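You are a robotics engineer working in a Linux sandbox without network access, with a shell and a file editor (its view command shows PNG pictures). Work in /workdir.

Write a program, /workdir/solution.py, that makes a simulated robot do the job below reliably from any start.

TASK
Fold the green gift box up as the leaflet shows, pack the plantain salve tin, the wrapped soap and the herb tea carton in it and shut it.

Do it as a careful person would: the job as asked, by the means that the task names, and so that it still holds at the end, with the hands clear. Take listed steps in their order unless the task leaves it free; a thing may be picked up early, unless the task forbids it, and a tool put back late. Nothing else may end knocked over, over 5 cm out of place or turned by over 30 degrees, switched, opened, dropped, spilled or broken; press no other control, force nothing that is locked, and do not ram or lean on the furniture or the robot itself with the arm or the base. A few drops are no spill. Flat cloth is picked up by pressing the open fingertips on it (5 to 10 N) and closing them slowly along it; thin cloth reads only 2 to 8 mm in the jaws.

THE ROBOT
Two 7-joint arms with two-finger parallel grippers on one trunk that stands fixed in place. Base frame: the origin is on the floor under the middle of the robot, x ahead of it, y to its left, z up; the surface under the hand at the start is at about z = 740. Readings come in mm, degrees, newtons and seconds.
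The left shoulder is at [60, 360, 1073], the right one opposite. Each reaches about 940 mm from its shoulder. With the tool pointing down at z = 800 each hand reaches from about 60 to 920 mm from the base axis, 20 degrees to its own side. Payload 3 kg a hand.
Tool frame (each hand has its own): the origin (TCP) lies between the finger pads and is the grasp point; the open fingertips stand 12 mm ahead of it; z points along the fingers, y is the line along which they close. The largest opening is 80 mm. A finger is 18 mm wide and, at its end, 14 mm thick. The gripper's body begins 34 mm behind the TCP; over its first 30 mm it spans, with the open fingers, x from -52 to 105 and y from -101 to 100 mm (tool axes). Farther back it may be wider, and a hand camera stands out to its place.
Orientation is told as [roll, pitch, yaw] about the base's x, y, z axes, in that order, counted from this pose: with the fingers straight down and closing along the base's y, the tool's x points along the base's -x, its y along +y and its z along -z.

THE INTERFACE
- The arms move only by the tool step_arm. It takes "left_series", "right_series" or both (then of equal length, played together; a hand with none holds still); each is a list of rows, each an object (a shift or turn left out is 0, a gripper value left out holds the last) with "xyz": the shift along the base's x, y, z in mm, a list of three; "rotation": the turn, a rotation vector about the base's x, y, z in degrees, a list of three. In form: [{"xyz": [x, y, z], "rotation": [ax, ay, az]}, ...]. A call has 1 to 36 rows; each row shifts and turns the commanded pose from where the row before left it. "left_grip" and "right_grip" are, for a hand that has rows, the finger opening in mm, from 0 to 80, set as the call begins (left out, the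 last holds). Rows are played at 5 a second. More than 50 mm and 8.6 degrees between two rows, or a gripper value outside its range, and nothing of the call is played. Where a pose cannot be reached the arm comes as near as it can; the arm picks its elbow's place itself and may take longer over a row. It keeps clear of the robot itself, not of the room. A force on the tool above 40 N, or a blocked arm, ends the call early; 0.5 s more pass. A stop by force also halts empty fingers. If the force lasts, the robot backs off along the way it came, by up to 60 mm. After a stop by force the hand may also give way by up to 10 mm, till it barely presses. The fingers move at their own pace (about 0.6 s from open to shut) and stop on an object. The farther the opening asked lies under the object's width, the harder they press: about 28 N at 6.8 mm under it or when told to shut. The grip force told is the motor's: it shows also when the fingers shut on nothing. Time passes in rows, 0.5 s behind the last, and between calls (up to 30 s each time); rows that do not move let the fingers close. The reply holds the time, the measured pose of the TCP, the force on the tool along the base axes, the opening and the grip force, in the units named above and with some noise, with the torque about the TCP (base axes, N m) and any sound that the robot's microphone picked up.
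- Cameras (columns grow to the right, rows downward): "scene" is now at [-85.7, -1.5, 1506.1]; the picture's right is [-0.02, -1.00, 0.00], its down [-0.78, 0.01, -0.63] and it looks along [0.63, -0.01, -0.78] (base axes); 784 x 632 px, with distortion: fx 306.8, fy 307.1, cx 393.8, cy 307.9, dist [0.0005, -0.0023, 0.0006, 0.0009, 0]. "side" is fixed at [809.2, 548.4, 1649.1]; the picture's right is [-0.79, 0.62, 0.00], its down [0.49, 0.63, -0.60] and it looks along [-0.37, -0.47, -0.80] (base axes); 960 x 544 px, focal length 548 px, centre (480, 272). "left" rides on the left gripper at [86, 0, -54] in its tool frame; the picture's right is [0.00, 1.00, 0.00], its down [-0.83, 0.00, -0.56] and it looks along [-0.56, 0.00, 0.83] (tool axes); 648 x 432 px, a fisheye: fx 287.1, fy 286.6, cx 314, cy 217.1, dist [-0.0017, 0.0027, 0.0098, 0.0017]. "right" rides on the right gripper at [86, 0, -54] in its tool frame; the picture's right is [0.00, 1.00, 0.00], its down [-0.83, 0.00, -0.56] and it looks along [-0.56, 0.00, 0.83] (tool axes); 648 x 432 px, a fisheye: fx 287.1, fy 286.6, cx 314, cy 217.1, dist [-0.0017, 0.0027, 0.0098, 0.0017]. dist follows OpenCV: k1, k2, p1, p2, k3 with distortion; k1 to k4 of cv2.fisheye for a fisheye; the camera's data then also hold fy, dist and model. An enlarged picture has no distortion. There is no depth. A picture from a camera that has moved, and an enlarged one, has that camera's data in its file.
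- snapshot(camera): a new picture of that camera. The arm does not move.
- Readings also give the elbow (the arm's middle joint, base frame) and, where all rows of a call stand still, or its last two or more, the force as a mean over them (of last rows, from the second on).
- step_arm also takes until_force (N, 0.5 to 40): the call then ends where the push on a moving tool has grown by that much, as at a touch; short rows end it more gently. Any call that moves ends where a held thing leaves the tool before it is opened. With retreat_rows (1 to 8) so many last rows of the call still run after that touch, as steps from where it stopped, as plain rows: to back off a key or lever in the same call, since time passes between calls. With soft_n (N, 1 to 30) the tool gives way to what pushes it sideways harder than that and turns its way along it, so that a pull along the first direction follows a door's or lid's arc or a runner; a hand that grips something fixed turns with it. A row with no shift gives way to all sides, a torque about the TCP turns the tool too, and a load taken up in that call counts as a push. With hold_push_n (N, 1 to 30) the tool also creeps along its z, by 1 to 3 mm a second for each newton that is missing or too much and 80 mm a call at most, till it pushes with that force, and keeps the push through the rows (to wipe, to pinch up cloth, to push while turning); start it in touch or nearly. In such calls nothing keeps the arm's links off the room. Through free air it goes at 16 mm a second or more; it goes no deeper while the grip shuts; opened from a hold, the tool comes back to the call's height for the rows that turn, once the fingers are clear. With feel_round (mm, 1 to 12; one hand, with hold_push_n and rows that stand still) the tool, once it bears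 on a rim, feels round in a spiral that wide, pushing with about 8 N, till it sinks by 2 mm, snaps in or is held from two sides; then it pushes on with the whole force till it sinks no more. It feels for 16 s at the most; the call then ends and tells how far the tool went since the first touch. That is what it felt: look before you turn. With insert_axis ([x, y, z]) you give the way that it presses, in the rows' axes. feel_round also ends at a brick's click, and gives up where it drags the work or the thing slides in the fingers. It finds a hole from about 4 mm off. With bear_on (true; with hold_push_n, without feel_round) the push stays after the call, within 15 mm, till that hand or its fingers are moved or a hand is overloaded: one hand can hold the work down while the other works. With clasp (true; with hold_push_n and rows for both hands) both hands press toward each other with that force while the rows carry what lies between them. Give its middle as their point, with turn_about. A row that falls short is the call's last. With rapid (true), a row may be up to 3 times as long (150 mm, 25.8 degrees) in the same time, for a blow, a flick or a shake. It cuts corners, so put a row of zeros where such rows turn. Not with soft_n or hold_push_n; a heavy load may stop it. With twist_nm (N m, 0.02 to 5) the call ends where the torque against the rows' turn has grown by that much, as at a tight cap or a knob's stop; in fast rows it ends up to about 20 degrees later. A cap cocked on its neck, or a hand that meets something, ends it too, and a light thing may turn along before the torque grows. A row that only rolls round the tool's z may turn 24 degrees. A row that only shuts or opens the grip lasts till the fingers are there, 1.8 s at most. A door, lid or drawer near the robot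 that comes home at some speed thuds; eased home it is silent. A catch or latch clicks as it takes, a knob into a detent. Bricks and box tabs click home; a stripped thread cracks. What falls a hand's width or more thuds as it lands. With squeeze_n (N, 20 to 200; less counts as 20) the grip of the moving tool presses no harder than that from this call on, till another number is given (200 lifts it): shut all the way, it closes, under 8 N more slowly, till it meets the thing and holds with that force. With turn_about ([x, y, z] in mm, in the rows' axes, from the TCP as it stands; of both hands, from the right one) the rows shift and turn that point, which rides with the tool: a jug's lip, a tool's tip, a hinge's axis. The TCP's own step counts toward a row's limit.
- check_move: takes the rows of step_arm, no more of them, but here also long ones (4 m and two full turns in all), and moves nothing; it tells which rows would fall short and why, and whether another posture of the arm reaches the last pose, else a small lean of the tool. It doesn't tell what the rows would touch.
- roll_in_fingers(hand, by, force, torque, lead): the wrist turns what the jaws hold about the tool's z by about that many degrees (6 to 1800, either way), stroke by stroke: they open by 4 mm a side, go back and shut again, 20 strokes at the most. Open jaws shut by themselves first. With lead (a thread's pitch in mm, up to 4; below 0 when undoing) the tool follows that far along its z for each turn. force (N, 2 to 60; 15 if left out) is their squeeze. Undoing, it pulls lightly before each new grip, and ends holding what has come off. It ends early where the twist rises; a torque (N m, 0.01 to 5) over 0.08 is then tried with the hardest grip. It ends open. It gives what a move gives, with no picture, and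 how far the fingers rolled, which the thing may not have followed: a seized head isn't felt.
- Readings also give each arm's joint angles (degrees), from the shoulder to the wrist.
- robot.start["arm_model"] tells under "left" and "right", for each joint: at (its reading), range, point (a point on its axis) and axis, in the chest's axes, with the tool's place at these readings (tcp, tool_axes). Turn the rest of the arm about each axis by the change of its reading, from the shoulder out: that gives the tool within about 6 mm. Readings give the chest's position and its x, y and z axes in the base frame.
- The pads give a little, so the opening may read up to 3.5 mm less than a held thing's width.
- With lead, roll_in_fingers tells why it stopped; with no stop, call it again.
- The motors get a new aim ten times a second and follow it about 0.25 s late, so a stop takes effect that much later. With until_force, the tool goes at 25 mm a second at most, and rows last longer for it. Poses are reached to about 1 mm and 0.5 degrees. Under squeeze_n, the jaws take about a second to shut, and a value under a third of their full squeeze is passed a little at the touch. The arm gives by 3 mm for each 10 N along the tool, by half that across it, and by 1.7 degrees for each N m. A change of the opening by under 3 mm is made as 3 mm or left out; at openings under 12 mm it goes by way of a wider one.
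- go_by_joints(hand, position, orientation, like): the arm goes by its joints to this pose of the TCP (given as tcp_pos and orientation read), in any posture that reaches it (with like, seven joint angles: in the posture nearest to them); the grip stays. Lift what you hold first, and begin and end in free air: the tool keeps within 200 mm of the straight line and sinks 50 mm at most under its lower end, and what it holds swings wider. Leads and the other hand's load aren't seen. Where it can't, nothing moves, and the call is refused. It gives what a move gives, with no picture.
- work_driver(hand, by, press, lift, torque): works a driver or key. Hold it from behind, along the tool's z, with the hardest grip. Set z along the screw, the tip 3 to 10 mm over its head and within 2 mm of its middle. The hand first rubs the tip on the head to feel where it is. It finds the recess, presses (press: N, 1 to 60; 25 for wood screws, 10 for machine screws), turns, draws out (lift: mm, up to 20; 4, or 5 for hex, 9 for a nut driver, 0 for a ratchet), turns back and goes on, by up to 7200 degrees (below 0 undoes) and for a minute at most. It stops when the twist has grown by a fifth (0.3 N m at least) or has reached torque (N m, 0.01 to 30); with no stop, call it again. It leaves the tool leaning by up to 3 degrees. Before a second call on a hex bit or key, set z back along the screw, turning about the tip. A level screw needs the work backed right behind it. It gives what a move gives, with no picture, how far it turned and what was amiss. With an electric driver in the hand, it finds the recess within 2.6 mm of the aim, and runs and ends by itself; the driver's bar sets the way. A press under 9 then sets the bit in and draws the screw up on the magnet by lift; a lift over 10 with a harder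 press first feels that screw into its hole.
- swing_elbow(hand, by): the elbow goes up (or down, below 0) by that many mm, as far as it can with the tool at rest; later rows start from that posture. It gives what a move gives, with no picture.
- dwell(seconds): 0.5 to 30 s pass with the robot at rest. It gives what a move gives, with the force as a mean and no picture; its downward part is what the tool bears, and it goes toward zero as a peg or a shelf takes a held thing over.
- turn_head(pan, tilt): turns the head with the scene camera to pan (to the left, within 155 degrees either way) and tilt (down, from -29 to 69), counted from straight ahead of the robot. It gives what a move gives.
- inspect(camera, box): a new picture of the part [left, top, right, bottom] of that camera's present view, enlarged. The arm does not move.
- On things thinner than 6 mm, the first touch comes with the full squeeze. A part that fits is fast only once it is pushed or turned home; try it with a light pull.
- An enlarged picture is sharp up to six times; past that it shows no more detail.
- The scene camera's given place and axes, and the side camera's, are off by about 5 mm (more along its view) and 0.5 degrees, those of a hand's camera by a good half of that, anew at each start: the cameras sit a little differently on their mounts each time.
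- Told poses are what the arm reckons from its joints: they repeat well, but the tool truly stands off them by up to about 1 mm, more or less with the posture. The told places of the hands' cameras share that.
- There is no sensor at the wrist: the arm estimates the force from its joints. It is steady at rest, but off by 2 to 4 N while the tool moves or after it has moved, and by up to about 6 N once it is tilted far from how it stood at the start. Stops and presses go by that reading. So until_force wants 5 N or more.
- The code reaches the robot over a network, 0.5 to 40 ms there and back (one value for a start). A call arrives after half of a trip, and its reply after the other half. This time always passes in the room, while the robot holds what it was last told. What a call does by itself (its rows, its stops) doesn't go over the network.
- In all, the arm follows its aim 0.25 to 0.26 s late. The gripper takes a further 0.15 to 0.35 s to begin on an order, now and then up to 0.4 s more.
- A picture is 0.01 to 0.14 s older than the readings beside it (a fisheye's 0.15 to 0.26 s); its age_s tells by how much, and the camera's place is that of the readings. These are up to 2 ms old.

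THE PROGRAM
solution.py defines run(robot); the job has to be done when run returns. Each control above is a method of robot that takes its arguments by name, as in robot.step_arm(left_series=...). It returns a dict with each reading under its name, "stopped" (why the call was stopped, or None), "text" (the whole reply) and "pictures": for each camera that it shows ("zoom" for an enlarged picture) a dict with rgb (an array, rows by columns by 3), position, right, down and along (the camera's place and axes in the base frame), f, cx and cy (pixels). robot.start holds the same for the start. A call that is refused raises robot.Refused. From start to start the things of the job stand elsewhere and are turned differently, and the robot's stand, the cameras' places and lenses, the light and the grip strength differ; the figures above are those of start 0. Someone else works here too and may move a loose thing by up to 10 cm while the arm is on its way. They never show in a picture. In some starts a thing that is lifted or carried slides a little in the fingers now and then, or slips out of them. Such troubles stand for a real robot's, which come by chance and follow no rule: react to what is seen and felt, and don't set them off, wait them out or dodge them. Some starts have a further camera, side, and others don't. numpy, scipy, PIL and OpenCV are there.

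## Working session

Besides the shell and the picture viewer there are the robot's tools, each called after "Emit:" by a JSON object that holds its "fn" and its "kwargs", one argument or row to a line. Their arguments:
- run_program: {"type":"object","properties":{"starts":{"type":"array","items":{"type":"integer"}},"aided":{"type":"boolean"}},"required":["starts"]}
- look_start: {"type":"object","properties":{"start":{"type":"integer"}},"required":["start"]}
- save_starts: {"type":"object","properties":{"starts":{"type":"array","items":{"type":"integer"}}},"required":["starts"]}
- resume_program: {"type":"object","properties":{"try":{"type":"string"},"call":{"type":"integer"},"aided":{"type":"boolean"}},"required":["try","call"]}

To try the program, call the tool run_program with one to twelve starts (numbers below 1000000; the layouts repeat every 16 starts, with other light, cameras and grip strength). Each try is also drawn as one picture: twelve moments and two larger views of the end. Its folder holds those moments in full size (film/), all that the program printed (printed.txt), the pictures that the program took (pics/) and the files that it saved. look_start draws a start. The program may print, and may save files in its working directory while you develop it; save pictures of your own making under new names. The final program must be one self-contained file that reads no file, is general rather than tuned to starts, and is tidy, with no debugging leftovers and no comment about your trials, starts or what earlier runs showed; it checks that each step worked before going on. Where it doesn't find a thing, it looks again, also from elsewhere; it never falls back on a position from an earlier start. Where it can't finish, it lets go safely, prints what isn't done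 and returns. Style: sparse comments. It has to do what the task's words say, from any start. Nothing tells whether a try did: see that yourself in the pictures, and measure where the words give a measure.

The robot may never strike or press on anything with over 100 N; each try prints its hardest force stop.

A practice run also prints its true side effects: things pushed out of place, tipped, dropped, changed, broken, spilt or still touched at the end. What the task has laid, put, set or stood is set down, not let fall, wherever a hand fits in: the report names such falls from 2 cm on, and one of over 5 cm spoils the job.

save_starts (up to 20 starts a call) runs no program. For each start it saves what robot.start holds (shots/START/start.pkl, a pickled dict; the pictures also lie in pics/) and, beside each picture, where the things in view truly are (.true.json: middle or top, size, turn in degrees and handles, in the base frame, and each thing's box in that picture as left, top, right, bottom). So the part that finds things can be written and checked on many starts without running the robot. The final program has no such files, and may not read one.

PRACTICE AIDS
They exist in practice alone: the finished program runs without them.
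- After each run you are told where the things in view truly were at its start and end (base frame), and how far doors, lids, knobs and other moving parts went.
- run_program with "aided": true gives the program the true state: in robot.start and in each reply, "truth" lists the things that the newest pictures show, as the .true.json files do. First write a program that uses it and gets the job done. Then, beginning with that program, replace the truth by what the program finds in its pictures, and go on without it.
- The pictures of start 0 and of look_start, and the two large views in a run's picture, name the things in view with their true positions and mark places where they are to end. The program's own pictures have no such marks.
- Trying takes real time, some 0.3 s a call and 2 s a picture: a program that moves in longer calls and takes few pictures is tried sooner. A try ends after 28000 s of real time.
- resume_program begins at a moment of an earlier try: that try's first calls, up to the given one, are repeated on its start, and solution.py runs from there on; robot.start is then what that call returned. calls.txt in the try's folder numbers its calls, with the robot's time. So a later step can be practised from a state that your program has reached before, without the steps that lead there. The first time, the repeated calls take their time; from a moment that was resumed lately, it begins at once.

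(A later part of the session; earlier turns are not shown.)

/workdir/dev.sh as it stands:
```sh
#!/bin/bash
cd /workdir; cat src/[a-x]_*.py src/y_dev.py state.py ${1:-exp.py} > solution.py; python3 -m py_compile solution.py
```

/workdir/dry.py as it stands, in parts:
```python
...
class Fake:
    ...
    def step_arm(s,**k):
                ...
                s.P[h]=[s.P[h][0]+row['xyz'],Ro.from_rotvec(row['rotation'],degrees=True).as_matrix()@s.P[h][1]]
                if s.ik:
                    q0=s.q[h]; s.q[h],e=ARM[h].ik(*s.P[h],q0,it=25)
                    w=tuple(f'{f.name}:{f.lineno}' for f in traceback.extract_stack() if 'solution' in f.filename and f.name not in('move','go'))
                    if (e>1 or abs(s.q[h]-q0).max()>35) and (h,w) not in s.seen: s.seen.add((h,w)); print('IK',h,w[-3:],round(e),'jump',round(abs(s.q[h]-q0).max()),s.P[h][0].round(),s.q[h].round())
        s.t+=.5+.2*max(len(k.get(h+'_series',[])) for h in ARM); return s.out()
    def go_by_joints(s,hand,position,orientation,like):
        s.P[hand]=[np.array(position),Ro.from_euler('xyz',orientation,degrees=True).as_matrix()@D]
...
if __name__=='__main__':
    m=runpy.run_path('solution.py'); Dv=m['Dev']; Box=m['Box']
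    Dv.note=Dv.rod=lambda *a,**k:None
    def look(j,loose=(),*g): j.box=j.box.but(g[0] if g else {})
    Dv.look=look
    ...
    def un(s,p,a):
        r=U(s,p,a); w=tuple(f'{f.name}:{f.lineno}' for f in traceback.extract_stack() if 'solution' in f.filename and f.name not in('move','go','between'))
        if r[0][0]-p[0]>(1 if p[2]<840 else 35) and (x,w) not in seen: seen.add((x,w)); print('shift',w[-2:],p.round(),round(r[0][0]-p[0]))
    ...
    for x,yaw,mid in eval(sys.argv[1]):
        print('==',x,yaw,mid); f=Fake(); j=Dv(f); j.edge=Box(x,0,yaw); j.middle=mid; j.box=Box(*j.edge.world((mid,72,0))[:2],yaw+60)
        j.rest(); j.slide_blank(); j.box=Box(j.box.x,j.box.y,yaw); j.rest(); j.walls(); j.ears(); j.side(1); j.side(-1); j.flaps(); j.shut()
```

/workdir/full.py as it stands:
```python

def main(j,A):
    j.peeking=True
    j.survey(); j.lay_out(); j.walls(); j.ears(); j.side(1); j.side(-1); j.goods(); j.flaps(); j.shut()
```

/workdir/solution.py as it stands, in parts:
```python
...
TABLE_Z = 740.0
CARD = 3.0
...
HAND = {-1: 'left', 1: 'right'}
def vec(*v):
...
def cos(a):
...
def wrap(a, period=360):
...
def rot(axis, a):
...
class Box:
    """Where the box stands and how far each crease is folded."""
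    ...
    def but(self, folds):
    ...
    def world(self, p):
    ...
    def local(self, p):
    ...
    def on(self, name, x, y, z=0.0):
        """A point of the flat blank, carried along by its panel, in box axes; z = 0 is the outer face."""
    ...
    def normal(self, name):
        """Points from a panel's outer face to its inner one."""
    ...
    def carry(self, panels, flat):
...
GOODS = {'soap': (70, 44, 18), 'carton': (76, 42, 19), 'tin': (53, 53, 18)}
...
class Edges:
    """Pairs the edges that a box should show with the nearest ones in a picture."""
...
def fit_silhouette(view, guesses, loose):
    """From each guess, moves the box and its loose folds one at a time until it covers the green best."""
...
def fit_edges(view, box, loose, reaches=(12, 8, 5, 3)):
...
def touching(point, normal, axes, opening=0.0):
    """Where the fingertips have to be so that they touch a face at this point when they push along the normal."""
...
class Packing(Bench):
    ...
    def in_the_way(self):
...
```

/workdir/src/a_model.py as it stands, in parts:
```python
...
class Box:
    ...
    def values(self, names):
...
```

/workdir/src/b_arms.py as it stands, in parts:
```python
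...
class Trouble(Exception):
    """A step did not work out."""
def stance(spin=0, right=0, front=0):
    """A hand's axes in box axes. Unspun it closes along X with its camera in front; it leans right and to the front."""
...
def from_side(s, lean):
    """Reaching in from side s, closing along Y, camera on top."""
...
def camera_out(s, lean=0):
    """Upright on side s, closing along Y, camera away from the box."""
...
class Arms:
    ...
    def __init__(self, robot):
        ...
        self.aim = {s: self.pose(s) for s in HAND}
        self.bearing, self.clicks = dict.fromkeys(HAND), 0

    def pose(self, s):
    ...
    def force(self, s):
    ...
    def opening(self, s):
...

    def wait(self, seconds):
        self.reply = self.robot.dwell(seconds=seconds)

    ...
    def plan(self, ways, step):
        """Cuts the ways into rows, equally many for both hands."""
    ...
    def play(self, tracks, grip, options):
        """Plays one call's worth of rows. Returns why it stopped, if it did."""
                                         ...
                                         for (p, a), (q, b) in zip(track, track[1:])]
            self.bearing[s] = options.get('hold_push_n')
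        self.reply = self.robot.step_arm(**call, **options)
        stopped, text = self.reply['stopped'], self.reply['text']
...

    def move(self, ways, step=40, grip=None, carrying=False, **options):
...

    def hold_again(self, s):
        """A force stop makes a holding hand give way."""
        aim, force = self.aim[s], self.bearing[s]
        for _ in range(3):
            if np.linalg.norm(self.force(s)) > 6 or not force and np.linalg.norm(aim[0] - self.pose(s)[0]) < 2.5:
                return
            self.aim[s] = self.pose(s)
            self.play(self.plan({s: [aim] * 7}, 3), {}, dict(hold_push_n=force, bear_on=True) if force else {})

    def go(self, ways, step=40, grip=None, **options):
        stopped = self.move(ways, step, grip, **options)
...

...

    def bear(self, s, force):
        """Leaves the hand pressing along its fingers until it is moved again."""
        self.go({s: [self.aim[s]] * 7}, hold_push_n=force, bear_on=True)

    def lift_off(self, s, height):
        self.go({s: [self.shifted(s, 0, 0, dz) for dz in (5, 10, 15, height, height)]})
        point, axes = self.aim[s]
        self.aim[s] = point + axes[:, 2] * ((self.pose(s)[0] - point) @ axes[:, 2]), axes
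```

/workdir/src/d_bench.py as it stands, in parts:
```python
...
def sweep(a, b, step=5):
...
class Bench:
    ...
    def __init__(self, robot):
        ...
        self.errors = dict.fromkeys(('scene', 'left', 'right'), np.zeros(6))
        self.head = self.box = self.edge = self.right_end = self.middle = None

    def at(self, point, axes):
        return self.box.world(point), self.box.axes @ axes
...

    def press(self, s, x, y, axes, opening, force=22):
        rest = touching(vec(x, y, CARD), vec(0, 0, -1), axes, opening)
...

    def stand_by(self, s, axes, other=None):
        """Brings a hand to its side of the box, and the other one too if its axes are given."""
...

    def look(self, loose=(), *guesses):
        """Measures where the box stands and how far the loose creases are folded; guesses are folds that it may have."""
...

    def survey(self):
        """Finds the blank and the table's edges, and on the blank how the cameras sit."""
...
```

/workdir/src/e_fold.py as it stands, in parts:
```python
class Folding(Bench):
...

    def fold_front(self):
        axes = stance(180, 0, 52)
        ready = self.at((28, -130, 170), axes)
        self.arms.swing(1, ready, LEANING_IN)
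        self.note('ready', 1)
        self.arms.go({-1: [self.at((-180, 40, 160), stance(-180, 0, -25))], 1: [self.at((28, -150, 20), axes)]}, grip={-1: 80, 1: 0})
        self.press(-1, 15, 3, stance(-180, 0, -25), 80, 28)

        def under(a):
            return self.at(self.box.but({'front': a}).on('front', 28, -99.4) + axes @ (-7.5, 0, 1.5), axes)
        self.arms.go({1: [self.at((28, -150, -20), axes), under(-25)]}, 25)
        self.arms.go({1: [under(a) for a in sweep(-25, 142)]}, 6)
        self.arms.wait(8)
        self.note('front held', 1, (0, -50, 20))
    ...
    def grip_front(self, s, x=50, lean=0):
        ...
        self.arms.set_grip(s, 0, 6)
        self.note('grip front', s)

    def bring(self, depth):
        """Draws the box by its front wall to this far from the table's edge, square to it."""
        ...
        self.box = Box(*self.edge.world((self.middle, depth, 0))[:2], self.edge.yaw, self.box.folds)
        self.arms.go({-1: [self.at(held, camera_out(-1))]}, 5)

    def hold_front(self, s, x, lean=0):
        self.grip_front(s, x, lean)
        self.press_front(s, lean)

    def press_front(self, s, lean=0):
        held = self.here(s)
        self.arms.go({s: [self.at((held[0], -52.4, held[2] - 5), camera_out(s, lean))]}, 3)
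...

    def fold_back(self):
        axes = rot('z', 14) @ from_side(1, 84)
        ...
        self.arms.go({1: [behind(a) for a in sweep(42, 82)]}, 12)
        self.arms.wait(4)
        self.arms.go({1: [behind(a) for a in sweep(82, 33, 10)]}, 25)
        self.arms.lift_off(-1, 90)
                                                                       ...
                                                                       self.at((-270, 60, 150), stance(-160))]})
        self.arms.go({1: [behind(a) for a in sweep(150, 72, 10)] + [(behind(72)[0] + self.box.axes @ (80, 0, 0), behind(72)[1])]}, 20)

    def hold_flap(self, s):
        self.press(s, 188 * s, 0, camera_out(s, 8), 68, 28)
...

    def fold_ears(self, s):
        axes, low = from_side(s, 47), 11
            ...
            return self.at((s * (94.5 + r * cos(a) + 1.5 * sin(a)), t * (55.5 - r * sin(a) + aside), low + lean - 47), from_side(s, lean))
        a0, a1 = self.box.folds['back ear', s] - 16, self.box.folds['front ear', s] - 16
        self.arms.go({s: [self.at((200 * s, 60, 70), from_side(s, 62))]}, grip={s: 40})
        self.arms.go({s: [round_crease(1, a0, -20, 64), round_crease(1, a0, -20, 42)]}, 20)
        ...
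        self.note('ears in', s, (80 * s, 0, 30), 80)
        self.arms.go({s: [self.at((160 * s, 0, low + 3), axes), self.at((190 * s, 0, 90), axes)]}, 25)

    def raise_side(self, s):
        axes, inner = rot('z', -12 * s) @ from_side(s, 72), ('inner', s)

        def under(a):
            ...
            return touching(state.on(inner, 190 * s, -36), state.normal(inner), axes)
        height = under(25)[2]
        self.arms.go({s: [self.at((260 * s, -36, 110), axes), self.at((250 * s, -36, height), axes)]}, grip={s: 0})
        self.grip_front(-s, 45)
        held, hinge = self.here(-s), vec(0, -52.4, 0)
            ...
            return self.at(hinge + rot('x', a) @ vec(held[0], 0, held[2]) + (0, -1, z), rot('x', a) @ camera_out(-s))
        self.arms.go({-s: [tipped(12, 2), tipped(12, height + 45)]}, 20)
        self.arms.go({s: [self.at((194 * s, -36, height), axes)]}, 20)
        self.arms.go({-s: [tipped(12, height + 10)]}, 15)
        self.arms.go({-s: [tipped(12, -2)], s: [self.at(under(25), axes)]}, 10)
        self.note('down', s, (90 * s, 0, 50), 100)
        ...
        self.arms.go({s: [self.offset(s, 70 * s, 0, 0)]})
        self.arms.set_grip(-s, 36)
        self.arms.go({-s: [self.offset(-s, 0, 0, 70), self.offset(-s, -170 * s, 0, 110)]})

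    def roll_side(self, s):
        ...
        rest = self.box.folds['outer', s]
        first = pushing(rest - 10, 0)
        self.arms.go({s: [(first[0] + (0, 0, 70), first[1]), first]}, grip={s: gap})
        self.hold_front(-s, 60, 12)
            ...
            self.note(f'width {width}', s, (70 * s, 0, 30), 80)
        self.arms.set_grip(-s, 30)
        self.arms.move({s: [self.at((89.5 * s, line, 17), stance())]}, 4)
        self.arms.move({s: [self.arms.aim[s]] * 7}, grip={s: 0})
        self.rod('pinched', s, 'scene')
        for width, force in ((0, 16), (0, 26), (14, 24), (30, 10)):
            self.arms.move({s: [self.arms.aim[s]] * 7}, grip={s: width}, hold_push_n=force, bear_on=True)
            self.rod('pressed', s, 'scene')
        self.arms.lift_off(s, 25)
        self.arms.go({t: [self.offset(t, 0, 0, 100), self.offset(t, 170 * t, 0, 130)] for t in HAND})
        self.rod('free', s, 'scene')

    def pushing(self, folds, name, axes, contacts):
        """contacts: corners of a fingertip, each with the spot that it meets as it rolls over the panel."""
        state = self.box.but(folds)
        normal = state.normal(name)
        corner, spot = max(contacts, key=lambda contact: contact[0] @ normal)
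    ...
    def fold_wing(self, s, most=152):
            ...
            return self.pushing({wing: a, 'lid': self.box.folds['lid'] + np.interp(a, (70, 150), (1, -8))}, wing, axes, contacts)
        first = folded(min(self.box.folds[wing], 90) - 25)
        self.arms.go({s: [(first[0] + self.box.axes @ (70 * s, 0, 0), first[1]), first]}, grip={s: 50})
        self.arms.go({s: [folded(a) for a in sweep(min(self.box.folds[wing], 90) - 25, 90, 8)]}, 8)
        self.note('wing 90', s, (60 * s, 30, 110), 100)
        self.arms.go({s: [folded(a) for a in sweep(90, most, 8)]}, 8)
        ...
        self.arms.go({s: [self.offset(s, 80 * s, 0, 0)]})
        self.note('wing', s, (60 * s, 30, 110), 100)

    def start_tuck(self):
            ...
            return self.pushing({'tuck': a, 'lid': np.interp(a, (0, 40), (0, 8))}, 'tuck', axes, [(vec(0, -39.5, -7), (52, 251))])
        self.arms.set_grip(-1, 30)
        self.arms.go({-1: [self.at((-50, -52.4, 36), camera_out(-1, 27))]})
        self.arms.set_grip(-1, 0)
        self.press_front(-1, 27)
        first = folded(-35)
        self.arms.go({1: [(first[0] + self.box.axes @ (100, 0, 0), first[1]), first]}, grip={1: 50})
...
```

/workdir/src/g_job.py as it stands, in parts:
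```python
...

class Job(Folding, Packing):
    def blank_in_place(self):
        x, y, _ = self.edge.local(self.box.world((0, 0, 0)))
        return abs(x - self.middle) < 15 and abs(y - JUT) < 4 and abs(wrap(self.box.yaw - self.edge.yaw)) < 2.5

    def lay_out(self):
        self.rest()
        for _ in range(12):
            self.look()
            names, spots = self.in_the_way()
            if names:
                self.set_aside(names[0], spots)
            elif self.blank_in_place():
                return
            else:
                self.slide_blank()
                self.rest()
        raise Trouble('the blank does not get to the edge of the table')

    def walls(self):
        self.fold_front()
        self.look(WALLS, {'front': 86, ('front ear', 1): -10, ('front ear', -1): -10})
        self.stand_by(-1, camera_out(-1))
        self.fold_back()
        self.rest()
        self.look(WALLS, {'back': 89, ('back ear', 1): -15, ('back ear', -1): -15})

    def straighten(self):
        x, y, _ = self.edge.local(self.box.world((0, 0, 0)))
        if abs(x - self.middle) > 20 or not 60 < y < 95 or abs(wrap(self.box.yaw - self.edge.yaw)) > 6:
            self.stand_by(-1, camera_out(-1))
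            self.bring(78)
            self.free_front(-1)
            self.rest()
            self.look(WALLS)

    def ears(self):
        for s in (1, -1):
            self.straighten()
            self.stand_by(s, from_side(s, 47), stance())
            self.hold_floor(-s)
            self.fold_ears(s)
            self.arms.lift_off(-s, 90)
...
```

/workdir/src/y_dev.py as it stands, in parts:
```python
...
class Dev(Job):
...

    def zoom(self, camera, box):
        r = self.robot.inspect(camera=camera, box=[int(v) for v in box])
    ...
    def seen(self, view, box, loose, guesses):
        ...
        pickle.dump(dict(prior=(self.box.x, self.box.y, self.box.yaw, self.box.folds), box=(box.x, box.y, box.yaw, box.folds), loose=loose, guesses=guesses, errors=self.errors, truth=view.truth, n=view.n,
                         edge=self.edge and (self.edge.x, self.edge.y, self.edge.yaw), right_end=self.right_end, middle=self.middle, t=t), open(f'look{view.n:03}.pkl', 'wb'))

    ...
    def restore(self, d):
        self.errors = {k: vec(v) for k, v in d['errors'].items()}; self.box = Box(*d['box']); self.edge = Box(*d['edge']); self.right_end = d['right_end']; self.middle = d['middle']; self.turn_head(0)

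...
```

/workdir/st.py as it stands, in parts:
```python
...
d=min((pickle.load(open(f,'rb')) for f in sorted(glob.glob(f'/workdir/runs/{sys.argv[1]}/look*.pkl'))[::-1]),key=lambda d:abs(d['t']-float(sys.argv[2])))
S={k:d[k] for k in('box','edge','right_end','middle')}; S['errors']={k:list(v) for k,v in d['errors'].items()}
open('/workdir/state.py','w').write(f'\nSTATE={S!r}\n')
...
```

View /workdir/v/a.png

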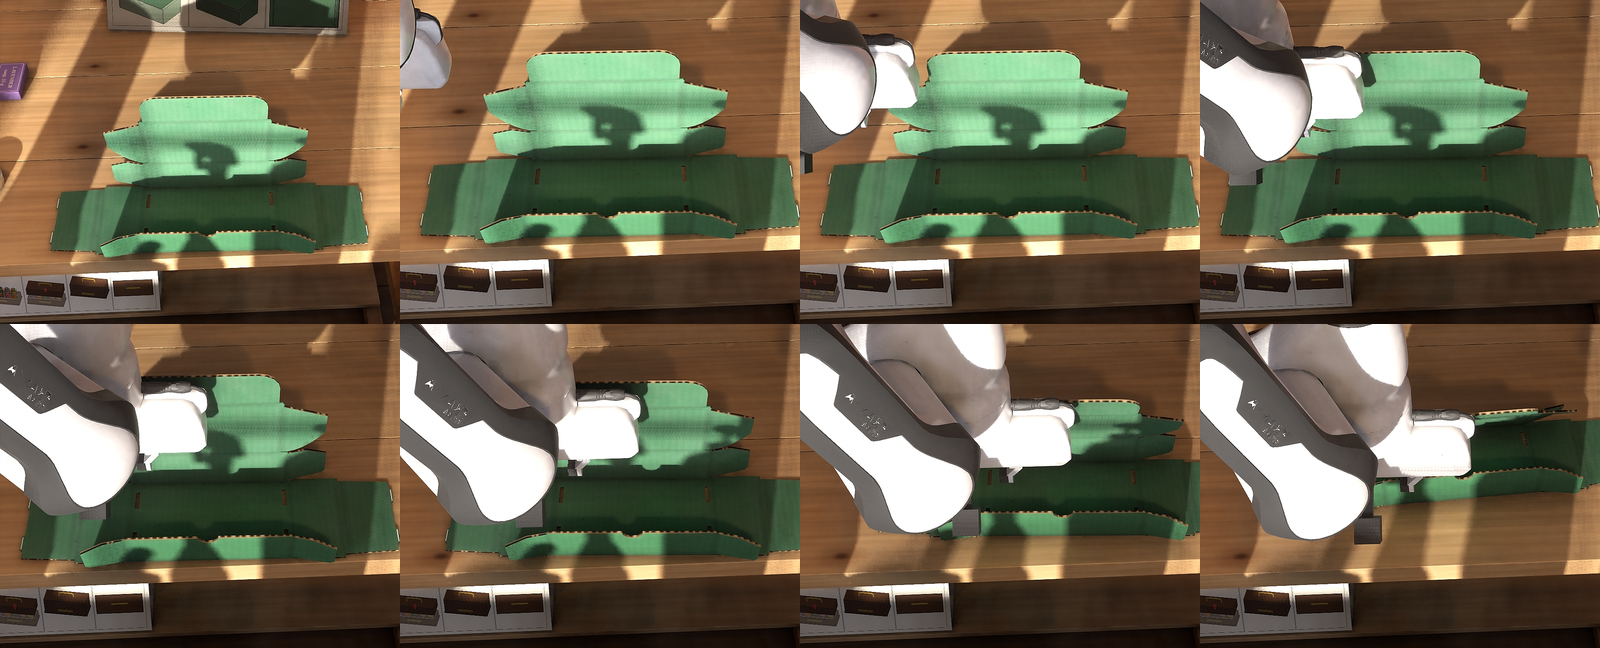

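```bash
cd /workdir && cat chk.py | head -40; python3 - <<'E'
from vlib import *
for i in range(16):
    T=truth(i); l=T.get('gift box leaflet'); g=T['green gift box']
    print(i,g['centre'][:2],g['yaw'],l and (l['centre'],l['size'],l['yaw'],l['tilt']),[k for k in T if 'gift box' not in k and k not in FULL.values()])
E
```

```text
import sys; sys.path.insert(0,'/workdir/src')
from a_model import *
from scipy.spatial import cKDTree
np.set_printoptions(precision=1,suppress=True,linewidth=200)
R0=np.diag([-1.,1.,-1.]); RB=rot('z',90)@R0
def hboxes(g):
    h=g/2
    B={'body':((-18,18),(-101,101),(-100,-34)),'hub':((-31,31),(-45,45),(-100,-60)),'link':((-40,40),(-40,40),(-260,-105)),
       'cam':((76,113),(-21,21),(-85,-47)),'stalk':((31,80),(-8,8),(-105,-75)),'black':((-52,-29),(-21,21),(-82,-40))}
    for s in(-1,1):
        B['tip%d'%s]=((-9,9),tuple(sorted((s*h,s*(h+14.5)))),(-6,12))
        B['mid%d'%s]=((-9,9),tuple(sorted((s*h,s*(h+20)))),(-20,-12))
        B['root%d'%s]=((-10,10),tuple(sorted((s*h,s*(h+26.5)))),(-34,-24))
    return B
def surf(b,d=4):
    ax=[np.linspace(lo,hi,int((hi-lo)/d)+2) for lo,hi in b]
    G=np.stack(np.meshgrid(*ax,indexing='ij'),-1); m=np.ones(G.shape[:3],bool); m[1:-1,1:-1,1:-1]=0
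    return G[m]
def hpts(tip,R,g): return {k:(surf(b)-[0,0,12])@R.T+tip for k,b in hboxes(g).items()}
def pdist(P,poly):
    a=np.array(poly,float); b=np.roll(a,-1,0); d=b-a; r=P[:,None,:2]-a
    t=np.clip((r*d).sum(-1)/((d*d).sum(-1)+1e-9),0,1); e=np.linalg.norm(r-t[...,None]*d,axis=-1).min(1)
    c=((a[:,1]>P[:,None,1])!=(b[:,1]>P[:,None,1]))&(r[...,0]<d[:,0]*r[...,1]/(d[:,1]+1e-12))
    e[c.sum(1)%2==1]=0
    return np.hypot(e,np.maximum(0,abs(P[:,2]-1.5)-1.5))
def clear(tip,R,g,folds,lim=8,skip=('tip',)):
    fr=Box(0,0,0).but(folds).frames(); out={}
    for k,P in hpts(np.array(tip,float),R,g).items():
        if P[:,2].min()<lim: out[k,'table']=round(P[:,2].min())
        if k.startswith(skip): continue
        for n,(_,_,_,poly) in PANELS.items():
            T,t=fr[n]; d=pdist((P-t)@T,poly).min()
            if d<lim: out[k,n]=round(d)
    return ' '.join(f'{a}/{b if isinstance(b,str) else b[0]+str(b[1])}:{v}' for (a,b),v in out.items())
def hh(a,b):
    A=hpts(np.array(a[0],float),*a[1:]);B=hpts(np.array(b[0],float),*b[1:])
    return min((round(cKDTree(P).query(Q)[0].min()),k,l) for k,P in A.items() for l,Q in B.items())
def side(s,lean): return rot('y',s*lean)@rot('z',-90*s)@RB
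0 [545.0, -32.0] -144.0 None []
1 [547.0, 6.0] -105.0 None []
2 [501.0, 62.0] -70.0 ([889.0, 34.0, 873.0], [420.0, 193.0, 265.0], -92.0, 0) []
3 [644.0, 37.0] 161.0 None []
4 [523.0, -91.0] 156.0 None []
5 [497.0, 36.0] -107.0 None []
6 [555.0, -118.0] -67.0 None []
7 [684.0, -72.0] 135.0 None []
8 [576.0, -23.0] -99.0 None []
9 [599.0, 170.0] -137.0 None []
10 [617.0, 93.0] 173.0 None []
11 [458.0, -167.0] 46.0 None []
12 [707.0, -9.0] 63.0 None []
13 [505.0, -92.0] -52.0 ([830.0, -240.0, 873.0], [420.0, 193.0, 265.0], -108.0, 0) []
14 [547.0, -97.0] -109.0 None []
15 [611.0, -10.0] -89.0 None []
```

```bash
cd /workdir && python3 - <<'E'
s=open('dry.py').read()
s=s.replace("""                if s.ik:
""","""                s.touch(h,row['xyz'])
                if s.ik:
""")
s=s.replace("""    def go_by_joints""","""    job=None; touching={}
    def touch(s,h,d):
        j=s.job
        if j is None or j.box.folds['back']<45: return
        O=m['OUTLINE']; names=list(m['PANELS']); k=O.cut&np.isin(O.panel,[names.index(n) for n in names if n in('lid','tuck') or n[0]=='wing'])
        W=j.box.carry(O.panel[k],np.c_[O.flat[k],0*O.flat[k,0]]); p,R=s.P[h]; T=(W-p)@R
        B={'body':((-22,22),(-101,101),(-100,-34)),'cam':((76,113),(-21,21),(-85,-47)),'black':((-52,-29),(-21,21),(-82,-40))}
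        hit={n:np.all([(T[:,i]>b[i][0])&(T[:,i]<b[i][1]) for i in range(3)],0) for n,b in B.items()}
        hit['link']=(np.hypot(T[:,0],T[:,1])<56)&(T[:,2]<-98)&(T[:,2]>-300)
        hit={n:v for n,v in hit.items() if v.any()}
        if hit and not s.touching.get(h):
            w=[f'{f.name}:{f.lineno}' for f in traceback.extract_stack() if 'solution' in f.filename and f.name not in('move','go','play')]
            print('edge hit',h,w[-2:],{n:j.box.local(W[v]).mean(0).round().tolist() for n,v in hit.items()},'tip',j.box.local(p+12*R[:,2]).round(),'d',(d@j.box.axes).round())
        s.touching[h]=bool(hit)
    def go_by_joints""")
s=s.replace("f=Fake(); j=Dv(f);","f=Fake(); j=f.job=Dv(f);").replace("f.name not in('move','go'))\n                    if (e>1","f.name not in('move','go','play'))\n                    if (e>1").replace("('move','go','between')","('move','go','between','plan')")
open('dry.py','w').write(s)
E
./dev.sh full.py; python3 dry.py "(350,-87.5,-49),(500,-90,0)" 2>&1 | cut -c1-220; sed -n '1080,1135p' solution.py | grep -n 'def ' 
```

```text
== 350 -87.5 -49
shift ('walls:1073', 'stand_by:599') [369. 300. 890.] 51
shift ('ears:1090', 'stand_by:599') [369. 300. 890.] 51
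shift ('ears:1094', 'stand_by:599') [369. 300. 890.] 51
shift ('side:1101', 'stand_by:599') [369. 300. 890.] 51
shift ('side:1102', 'raise_side:829') [357. 265. 882.] 63
edge hit left ['raise_side:829', 'step_arm:1163'] {'body': [-74.0, 57.0, 185.0]} tip [-78. -41. 110.] d [-33.  13.   8.]
shift ('side:1105', 'stand_by:599') [369. 300. 890.] 51
shift ('side:1106', 'roll_side:860') [357. 280. 898.] 63
shift ('flaps:1118', 'stand_by:599') [369. 300. 890.] 51
edge hit right ['fold_wing:878', 'step_arm:1163'] {'body': [130.0, 56.0, 130.0]} tip [ 85.  53. 114.] d [-6.  0.  1.]
edge hit right ['start_tuck:898', 'step_arm:1163'] {'black': [116.0, 56.0, 141.0]} tip [ 52.  43. 179.] d [-0. -2. -5.]
shift ('start_tuck:903', 'free_front:735') [377. 300. 890.] 43
edge hit left ['fold_wing:878', 'step_arm:1163'] {'body': [-130.0, 56.0, 130.0]} tip [-85.  53. 114.] d [6. 0. 1.]
edge hit right ['shut_lid:927', 'step_arm:1163'] {'body': [0.0, 18.0, 194.0]} tip [ -0.  27. 146.] d [ 0. -3. -4.]
== 500 -90 0
edge hit right ['fold_wing:878', 'step_arm:1163'] {'body': [130.0, 56.0, 130.0]} tip [ 84.  53. 114.] d [-6.  0.  1.]
edge hit right ['start_tuck:898', 'step_arm:1163'] {'black': [116.0, 56.0, 141.0]} tip [ 52.  43. 179.] d [-0. -2. -5.]
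edge hit left ['fold_wing:878', 'step_arm:1163'] {'body': [-130.0, 56.0, 130.0]} tip [-84.  53. 114.] d [6. 0. 1.]
edge hit right ['shut_lid:927', 'step_arm:1163'] {'body': [0.0, 18.0, 194.0]} tip [  0.  27. 146.] d [ 0. -3. -4.]
8:    def ears(self):
19:    def side(self, s):
31:    def goods(self):
37:    def flaps(self):
53:    def shut(self):
```

```bash
cd /workdir
cp -r src keep/src_060; python3 - <<'E'
def sub(p,a,b,new):
    s=open(p).read(); i=s.index(a); k=s.index(b,i) if b else len(s); open(p,'w').write(s[:i]+new+s[k:])
def rep(p,a,b):
    s=open(p).read(); assert a in s,a; open(p,'w').write(s.replace(a,b))
p='src/b_arms.py'
rep(p,"self.bearing, self.clicks = dict.fromkeys(HAND), 0","self.clicks = 0")
rep(p,"            self.bearing[s] = options.get('hold_push_n')\n","")
sub(p,"    def hold_again","    def go(self",'''    def hold_again(self, s):
        """A force stop makes a holding hand give way."""
        aim = self.aim[s]
        for _ in range(3):
            if self.force(s)[2] < 6 and self.pose(s)[0][2] - aim[0][2] > 3:
                self.aim[s] = self.pose(s)
                self.play(self.plan({s: [aim]}, 2.5), {}, {})

''')
sub(p,"    def bear(",None,'''    def bear(self, s, force):
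        """Leaves the hand pressing down with this force."""
        for _ in range(4):
            missing = force - self.force(s)[2]
            if missing > 2.5:
                self.go({s: [self.shifted(s, 0, 0, -missing / 3)]}, 2.5)

    def lift_off(self, s, height):
        sunk = self.pose(s)[0][2] - self.aim[s][0][2]
        self.go({s: [self.shifted(s, 0, 0, dz) for dz in (*np.linspace(1, sunk + 3, 5), sunk + height)]})
''')
p='src/d_bench.py'
rep(p,"self.head = self.box = self.edge = self.right_end = self.middle = None\n","self.head = self.box = self.edge = self.right_end = self.middle = None\n        self.loose = []  # creases that have been bent and that nothing holds yet\n")
sub(p,"    def press(","    def stand_by",'''    def press(self, s, x, y, axes, opening, force=22, via=None):
        rest = touching(vec(x, y, CARD), vec(0, 0, -1), axes, opening)
        self.arms.go({s: [self.at(p, axes) for p in (*(via or [rest + (0, 0, 80)]), rest + (0, 0, 11))]}, grip={s: opening})
        self.arms.go({s: [self.at(rest - (0, 0, 1), axes)]}, 3)
        self.arms.bear(s, force)

''')
rep(p,"    def zoom(self",'''    def let_go(self):
        """Sets down what is held and draws both hands back, the one that holds the box down last."""
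        for s in sorted(HAND, key=lambda s: (self.arms.grips(s), self.arms.force(s)[2])):
            point, axes = self.arms.aim[s]
            if self.arms.grips(s):
                self.arms.move({s: [(vec(point[:2], TABLE_Z + 9), axes)]}, 5, until_force=6)
            if axes[2, 2] < -cos(40):
                self.arms.move({s: [self.arms.aim[s]] * 5}, grip={s: min(80, self.arms.opening(s) + 25)})
            self.arms.move({s: [self.arms.shifted(s, -back * axes[:, 2]) for back in (4, 8, 12, 16, 80)]}, 20)
        self.rest()

    def zoom(self''')
sub(p,"    def look(self","    def survey",'''    def look(self, *guesses):
        """Measures where the box stands and how far the loose creases are folded; guesses are folds that it may have."""
        for _ in range(2):
            flat = all(self.box.but(folds).folds['back'] < 20 for folds in (*guesses, {}))
            upright = self.box.folds['back'] > 65
            view = self.from_head(self.box, (-240, 240), (-130, 110 if upright else 290), (0, 60 if flat else 215))
            box = fit_silhouette(view, [self.box.but(folds) for folds in (*guesses, {})], self.loose)
            box = fit_edges(view, box, self.loose)
            self.seen(view, box, self.loose, guesses)
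            if Edges(box, view, 2.5).share > 0.6:
                self.box = box
                return
            self.box = self.search(self.box.but(guesses[0] if guesses else {})).but(self.box.folds)
        raise Trouble('the box is in a shape that cannot be made out')

''')
rep('src/b_arms.py',"    def wait(self",'''    def grips(self, s):
        return self.opening(s) > 1.5 and self.reply[HAND[s] + '_finger_force'] > 8

    def wait(self''')
p='src/e_fold.py'
sub(p,"    def fold_front(self):","        self.arms.wait(8)",'''    def fold_front(self):
        axes, first = stance(180, 0, 52), max(-25, self.box.folds['front'] - 30)

        def under(a):
            return self.at(self.box.but({'front': a}).on('front', 28, -99.4) + axes @ (-7.5, 0, 1.5), axes)
        ready, height = self.at((28, -115, 170), axes), under(first)[0][2] - TABLE_Z
        self.arms.swing(1, ready, LEANING_IN)
        self.arms.go({-1: [self.at((-180, 40, 160), stance(-180, 0, -25))], 1: [self.at((28, -124, 30), axes)]}, grip={-1: 80, 1: 0})
        self.press(-1, 15, 3, stance(-180, 0, -25), 80, 30)
        self.arms.go({1: [self.at((28, -124, height + 8), axes), under(first)]}, 20)
        self.arms.go({1: [under(a) for a in sweep(first, 142)]}, 6)
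''')
rep(p,"""        self.note('grip front', s)
""","""        if not 1.5 < self.arms.opening(s) < 5:
            raise Trouble('the front wall is not in the fingers')
""")
rep(p,"self.arms.go({-1: [self.at(held, camera_out(-1))]}, 5)","self.arms.go({-1: [self.at(held, camera_out(-1))]}, 5, carrying=True)")
sub(p,"    def fold_back(self):","        self.arms.wait(4)\n        self.arms.lift_off(-1, 100)",'''    def get_under_lid(self, axes):
        """The left hand lifts the blank by its front wall and lays the lid on the right fingers."""
        self.arms.go({1: [self.at((200, 150, 90), axes)]}, grip={1: 0})
        self.grip_front(-1, 30)
        held, hinge = self.here(-1), vec(0, -52.4, 0)

        def tipped(a, z):
            return self.at(hinge + rot('x', a) @ (held - hinge) + (0, 4, z), rot('x', a) @ camera_out(-1))
        self.arms.go({-1: [tipped(18, 6), tipped(36, 10), tipped(36, 120)]}, 20, carrying=True)
        self.arms.go({1: [self.at((160, 150, 62), axes), self.at((91, 145, 62), axes)]}, 25, carrying=True)
        self.arms.go({-1: [tipped(36, 30), tipped(18, 10), tipped(0, 1)]}, 20, carrying=True)
        self.arms.set_grip(-1, 50)
        self.arms.go({-1: [self.offset(-1, 0, 0, 70)]})

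    def fold_back(self):
        axes, first = rot('z', 14) @ from_side(1, 84), max(33, self.box.folds['back'] - 15)

        def behind(a, out=0):
            state = self.box.but({'back': a, 'lid': 6})
            return self.at(touching(state.on('lid', 90 + out, 162), state.normal('lid'), axes), axes)

        def on_wall(a):
            state, upright = self.box.but({'back': a}), stance(-180, 0, -10)
            return self.at(touching(state.on('back', -30, 94), state.normal('back'), upright) - (0, 4, 0), upright)
        self.stand_by(-1, camera_out(-1))
        if self.box.folds['back'] < 40:
            self.get_under_lid(axes)
            self.press(-1, -30, -3, stance(front=4), 80)
            self.arms.go({1: [behind(a) for a in sweep(42, 82)]}, 12)
            self.arms.wait(4)
            self.arms.go({1: [behind(a) for a in sweep(82, first, 10)]}, 25)
            self.arms.lift_off(-1, 90)
        else:
            self.arms.go({1: [behind(first, 120), behind(first)]}, grip={1: 0})
        self.press(-1, -188, 0, camera_out(-1, 8), 68, 28)
        self.arms.go({1: [behind(a) for a in sweep(first, 150)]}, 12)
''')
rep(p,"[(behind(72)[0] + self.box.axes @ (80, 0, 0), behind(72)[1])]","[behind(72, 80)]")
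sub(p,"    def hold_flap","    def fold_ears","")
rep(p,"""        a0, a1 = self.box.folds['back ear', s] - 16, self.box.folds['front ear', s] - 16
""","""        a0, a1 = (min(40, self.box.folds[ear, s] - 16) for ear in ('back ear', 'front ear'))
        holder, way_in = stance(front=4), [(-150 * s, -50, 105), (-34 * s, -38, 72), (-34 * s, -32, 26)]
        self.stand_by(s, axes, holder)
        self.press(-s, -34 * s, -4, holder, 50, 20, way_in)
""")
rep(p,"""self.at((190 * s, 0, 90), axes)]}, 25)
""","""self.at((190 * s, 0, 90), axes)]}, 25)
        self.arms.lift_off(-s, 12)
        self.arms.go({-s: [self.at(p, holder) for p in way_in[::-1]]})
        self.stand_by(-s, holder)
""")
rep(p,"""        height = under(25)[2]
""","""        height = under(25)[2]
        self.stand_by(-s, camera_out(-s))
""")
rep(p,"""tipped(12, height + 45)]}, 20)
        self.arms.go({s: [self.at((194 * s, -36, height), axes)]}, 20)
        self.arms.go({-s: [tipped(12, height + 10)]}, 15)
        self.arms.go({-s: [tipped(12, -2)], s: [self.at(under(25), axes)]}, 10)""","""tipped(12, height + 45)]}, 20, carrying=True)
        self.arms.go({s: [self.at((194 * s, -36, height), axes)]}, 20, carrying=True)
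        self.arms.go({-s: [tipped(12, height + 10)]}, 15, carrying=True)
        self.arms.go({-s: [tipped(12, -2)], s: [self.at(under(25), axes)]}, 10, carrying=True)""")
rep(p,"""        self.arms.set_grip(-s, 36)
        self.arms.go({-s: [self.offset(-s, 0, 0, 70), self.offset(-s, -170 * s, 0, 110)]})
""","""        self.free_front(-s)
""")
rep(p,"""        first = pushing(rest - 10, 0)
""","""        first, heard = pushing(rest - 10, 0), self.arms.clicks
        self.stand_by(-s, camera_out(-s), stance())
""")
sub(p,"        self.arms.set_grip(-s, 30)\n        self.arms.move({s: [self.at((89.5","    def pushing(self",'''        self.arms.set_grip(-s, 30)
        for y, width in ((line, 10), (line, 8), (-20, 10), (0, 10)):  # a loose pinch guides the tabs, the palm presses them home
            self.arms.go({s: [self.at((89.5 * s, y, 18), stance())]}, 4)
            self.arms.set_grip(s, width, 7, squeeze_n=20)
            self.arms.bear(s, 30)
            self.rod('pressed', s, 'scene')
            self.arms.set_grip(s, 18, squeeze_n=200)
            self.arms.go({s: [self.at((89.5 * s, y, 18), stance())]}, 3)
            if self.arms.clicks >= heard + 2:
                break
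        self.arms.set_grip(s, 80)
        self.arms.go({s: [self.at(p, stance()) for p in ((92 * s, -25, 72), (250 * s, -40, 150))]})
        self.free_front(-s)

''')
rep(p,"""        first = folded(min(self.box.folds[wing], 90) - 25)
""","""        first = folded(min(self.box.folds[wing], 90) - 25)
        self.stand_by(s, axes, camera_out(-s))
        self.hold_front(-s, 10)
""")
rep(p,"""        self.note('wing', s, (60 * s, 30, 110), 100)
""","""        self.free_front(-s)
""")
sub(p,"        self.arms.set_grip(-1, 30)\n        self.arms.go({-1: [self.at((-50","        first = folded(-35)","""        self.stand_by(1, axes, camera_out(-1))
        self.hold_front(-1, 50, 27)
""")
sub(p,"        self.press_front(s, lean)","        held = self.here(s)","")
sub(p,"    def bring(self","    def hold_front",'''    def straighten(self):
        """Draws the box by its front wall back to the middle of the workplace if it has strayed."""
        x, y, _ = self.edge.local(self.box.world((0, 0, 0)))
        if abs(x - self.middle) < 20 and 62 < y < 95 and abs(wrap(self.box.yaw - self.edge.yaw)) < 6:
            return
        self.stand_by(-1, camera_out(-1))
        self.grip_front(-1, 10)
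        held = self.here(-1)
        self.box = Box(*self.edge.world((self.middle, 82, 0))[:2], self.edge.yaw, self.box.folds)
        self.arms.go({-1: [self.at(held, camera_out(-1))]}, 5, carrying=True)
        self.free_front(-1)
        self.rest()
        self.look()

''')
open('src/g_job.py','w').write('''

class Job(Folding, Packing):
    """Takes the steps in the leaflet's order, checks each and repeats it if need be."""

    def attempt(self, step, *args):
        try:
            step(*args)
        except (Trouble, self.robot.Refused) as trouble:
            print(f'{step.__name__}: {trouble}')
            self.let_go()
            return False
        self.rest()
        return True

    def crease(self, wanted, slack, stroke, *args):
        """Repeats a stroke until its creases stay at the wanted angles, less the slack."""
        self.loose += [name for name in wanted if name not in self.loose]
        for _ in range(4):
            if self.box.folds['back'] > 75:
                self.attempt(self.straighten) or self.look()
            self.attempt(stroke, *args)
            self.look(wanted, {name: (a + self.box.folds[name]) / 2 for name, a in wanted.items()})
            if all(self.box.folds[name] > a - slack for name, a in wanted.items()):
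                return
        raise Trouble(f'{stroke.__name__} does not leave the card folded')

    def blank_in_place(self):
        x, y, _ = self.edge.local(self.box.world((0, 0, 0)))
        return abs(x - self.middle) < 15 and abs(y - JUT) < 4 and abs(wrap(self.box.yaw - self.edge.yaw)) < 2.5

    def lay_out(self):
        for _ in range(16):
            self.look()
            names, spots = self.in_the_way()
            if names:
                self.attempt(self.set_aside, names[0], spots)
            elif self.blank_in_place():
                return
            else:
                self.attempt(self.slide_blank)
        raise Trouble('the blank does not get to the edge of the table')

    def front_wall(self):
        if self.box.folds['front'] < 35:
            self.lay_out()
        self.fold_front()

    def fold(self):
        if not any(self.attempt(self.survey) for _ in range(3)):
            raise Trouble('the workplace cannot be made out')
        self.loose = [('front ear', s) for s in HAND]
        self.crease({'front': 86}, 6, self.front_wall)
        self.loose += ['lid', *(('back ear', s) for s in HAND)]
        self.crease({'back': 89}, 6, self.fold_back)
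        for s in (1, -1):
            self.crease({('front ear', s): 81, ('back ear', s): 81}, 12, self.fold_ears, s)
        for s in (1, -1):
            self.side(s)
        self.settle('front', 'back')

    def side(self, s):
        outer, top, inner = ((name, s) for name in ('outer', 'top', 'inner'))
        self.crease({outer: 49}, 12, self.raise_side, s)
        self.crease({outer: 90, top: 90, inner: 90}, 6, self.roll_side, s)
        self.settle(outer, top, inner, ('front ear', s), ('back ear', s))

    def settle(self, *names):
        self.box = self.box.but(dict.fromkeys(names, 90))
        self.loose = [name for name in self.loose if name not in names]

    def fill(self):
        for name in GOODS:
            for _ in range(4):
                packed = self.attempt(self.pack, name)
                self.look()
                if packed:
                    break
            else:
                raise Trouble(f'the {name} does not get into the box')

    def shut(self):
        self.crease({('wing', 1): 89}, 8, self.fold_wing, 1)
        self.crease({'tuck': 50}, 14, self.start_tuck)
        self.crease({('wing', -1): 89}, 8, self.fold_wing, -1)
        self.crease({'lid': 90, 'tuck': 90}, 5, self.shut_lid)
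''')
rep('src/g_job.py',"self.loose += [name for name in wanted if name not in self.loose]","self.loose += [name for name in wanted if name not in self.loose and name[0] not in ('top', 'inner')]")
rep('src/y_dev.py',"middle=self.middle, t=t)","middle=self.middle, t=t)")
rep('src/y_dev.py',"self.middle = d['middle'];","self.middle = d['middle']; self.loose = list(d['loose']);")
rep('st.py',"'right_end','middle')","'right_end','middle','loose')")
sub('dry.py',"    def look(j","    U=m[","""    def look(j,*g):
        j.box=j.box.but(g[0] if g else {})
        if j.box.folds['back']>45 and j.box.folds['lid']<9: j.box=j.box.but({'lid':9})
    Dv.look=look; Dv.survey=Dv.lay_out=lambda j:None; m['Arms'].bear=lambda *a:None
""")
rep('dry.py',"j.walls(); j.ears(); j.side(1); j.side(-1); j.flaps(); j.shut()","j.fold(); j.shut()")
rep('dry.py',"m=runpy.run_path('solution.py');","m=runpy.run_path('solution.py'); m['Dev'].note.__globals__['print']=print;")
open('full.py','w').write('''
def main(j,A):
    j.peeking=True
    j.fold(); j.fill(); j.shut()
''')
E
./dev.sh full.py; python3 dry.py "(335,-87.5,-49),(500,-90,0)" 2>&1 | cut -c1-220 | grep -v ^shift
```

```text
== 335 -87.5 -49
edge hit left ['press:595', 'step_arm:1190'] {'link': [-33.0, 34.0, 209.0]} tip [-34.  -4.  14.] d [ -0.  28. -12.]
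edge hit right ['press:595', 'step_arm:1190'] {'link': [33.0, 34.0, 209.0]} tip [34. -4. 14.] d [ -0.  28. -12.]
IK left ('hold_front:747', 'grip_front:725', 'step_arm:1190') 5 jump 6 [322. 173. 879.] [ 34. -16.   4. 172.  22.  20. -71.]
edge hit right ['roll_side:874', 'step_arm:1190'] {'black': [98.0, 43.0, 147.0]} tip [113.  -9.  94.] d [-4.  0. -2.]
edge hit right ['roll_side:882', 'step_arm:1190'] {'link': [74.0, 36.0, 193.0]} tip [ 90. -16.  18.] d [0. 4. 0.]
IK left ('roll_side:892', 'free_front:755', 'step_arm:1190') 0 jump 46 [284. 123. 845.] [ 42.  -6.   8. 171.  24.  11. -60.]
edge hit left ['roll_side:874', 'step_arm:1190'] {'black': [-98.0, 43.0, 147.0]} tip [-113.   -9.   94.] d [ 4. -0. -2.]
edge hit left ['roll_side:882', 'step_arm:1190'] {'link': [-74.0, 36.0, 193.0]} tip [-90. -16.  18.] d [-0.  4.  0.]
edge hit right ['fold_wing:911', 'step_arm:1190'] {'body': [130.0, 43.0, 125.0]} tip [ 85.  43. 106.] d [-6.  0.  1.]
IK left ('hold_front:747', 'grip_front:725', 'step_arm:1190') 1 jump 11 [340. 190. 883.] [ 39. -16.  -7. 172.  35.  19. -88.]
IK left ('start_tuck:934', 'free_front:755', 'step_arm:1190') 0 jump 35 [284. 117. 849.] [ 57.  -6.  -3. 171.  41.   9. -74.]
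edge hit right ['grip_front:725', 'step_arm:1190'] {'body': [73.0, 3.0, 181.0]} tip [ 90. -93. 127.] d [-27. -11.  -4.]
edge hit right ['grip_front:727', 'step_arm:1190'] {'link': [8.0, -6.0, 186.0]} tip [ 10. -52.  34.] d [ 0. 10.  0.]
edge hit left ['fold_wing:911', 'step_arm:1190'] {'body': [-130.0, 43.0, 125.0]} tip [-85.  43. 106.] d [6. 0. 1.]
edge hit right ['free_front:755', 'step_arm:1190'] {'body': [60.0, -5.0, 185.0]} tip [  75. -102.  122.] d [35. 15.  6.]
edge hit right ['shut_lid:958', 'step_arm:1190'] {'body': [0.0, -6.0, 186.0]} tip [  0.  12. 138.] d [-0. -2. -4.]
== 500 -90 0
edge hit left ['press:595', 'step_arm:1190'] {'link': [-33.0, 34.0, 209.0]} tip [-34.  -4.  14.] d [  0.  28. -12.]
edge hit right ['press:595', 'step_arm:1190'] {'link': [33.0, 34.0, 209.0]} tip [34. -4. 14.] d [  0.  28. -12.]
edge hit right ['roll_side:874', 'step_arm:1190'] {'black': [98.0, 43.0, 147.0]} tip [113.  -9.  94.] d [-4.  0. -2.]
edge hit right ['roll_side:882', 'step_arm:1190'] {'link': [74.0, 36.0, 193.0]} tip [ 90. -16.  18.] d [0. 4. 0.]
edge hit left ['roll_side:874', 'step_arm:1190'] {'black': [-98.0, 43.0, 147.0]} tip [-113.   -9.   94.] d [ 4. -0. -2.]
edge hit left ['roll_side:882', 'step_arm:1190'] {'link': [-74.0, 36.0, 193.0]} tip [-90. -16.  18.] d [0. 4. 0.]
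edge hit right ['fold_wing:911', 'step_arm:1190'] {'body': [130.0, 43.0, 125.0]} tip [ 84.  43. 106.] d [-6.  0.  1.]
edge hit right ['grip_front:725', 'step_arm:1190'] {'body': [71.0, 0.0, 182.0]} tip [ 90. -98. 127.] d [-27. -10.  -4.]
edge hit right ['grip_front:727', 'step_arm:1190'] {'link': [8.0, -6.0, 186.0]} tip [ 10. -52.  34.] d [-0. 10.  0.]
edge hit left ['fold_wing:911', 'step_arm:1190'] {'body': [-130.0, 43.0, 125.0]} tip [-84.  43. 106.] d [6. 0. 1.]
edge hit right ['free_front:755', 'step_arm:1190'] {'body': [56.0, -5.0, 186.0]} tip [  75. -106.  122.] d [35. 11.  6.]
edge hit right ['shut_lid:958', 'step_arm:1190'] {'body': [0.0, -6.0, 186.0]} tip [  0.  12. 138.] d [-0. -2. -4.]
```

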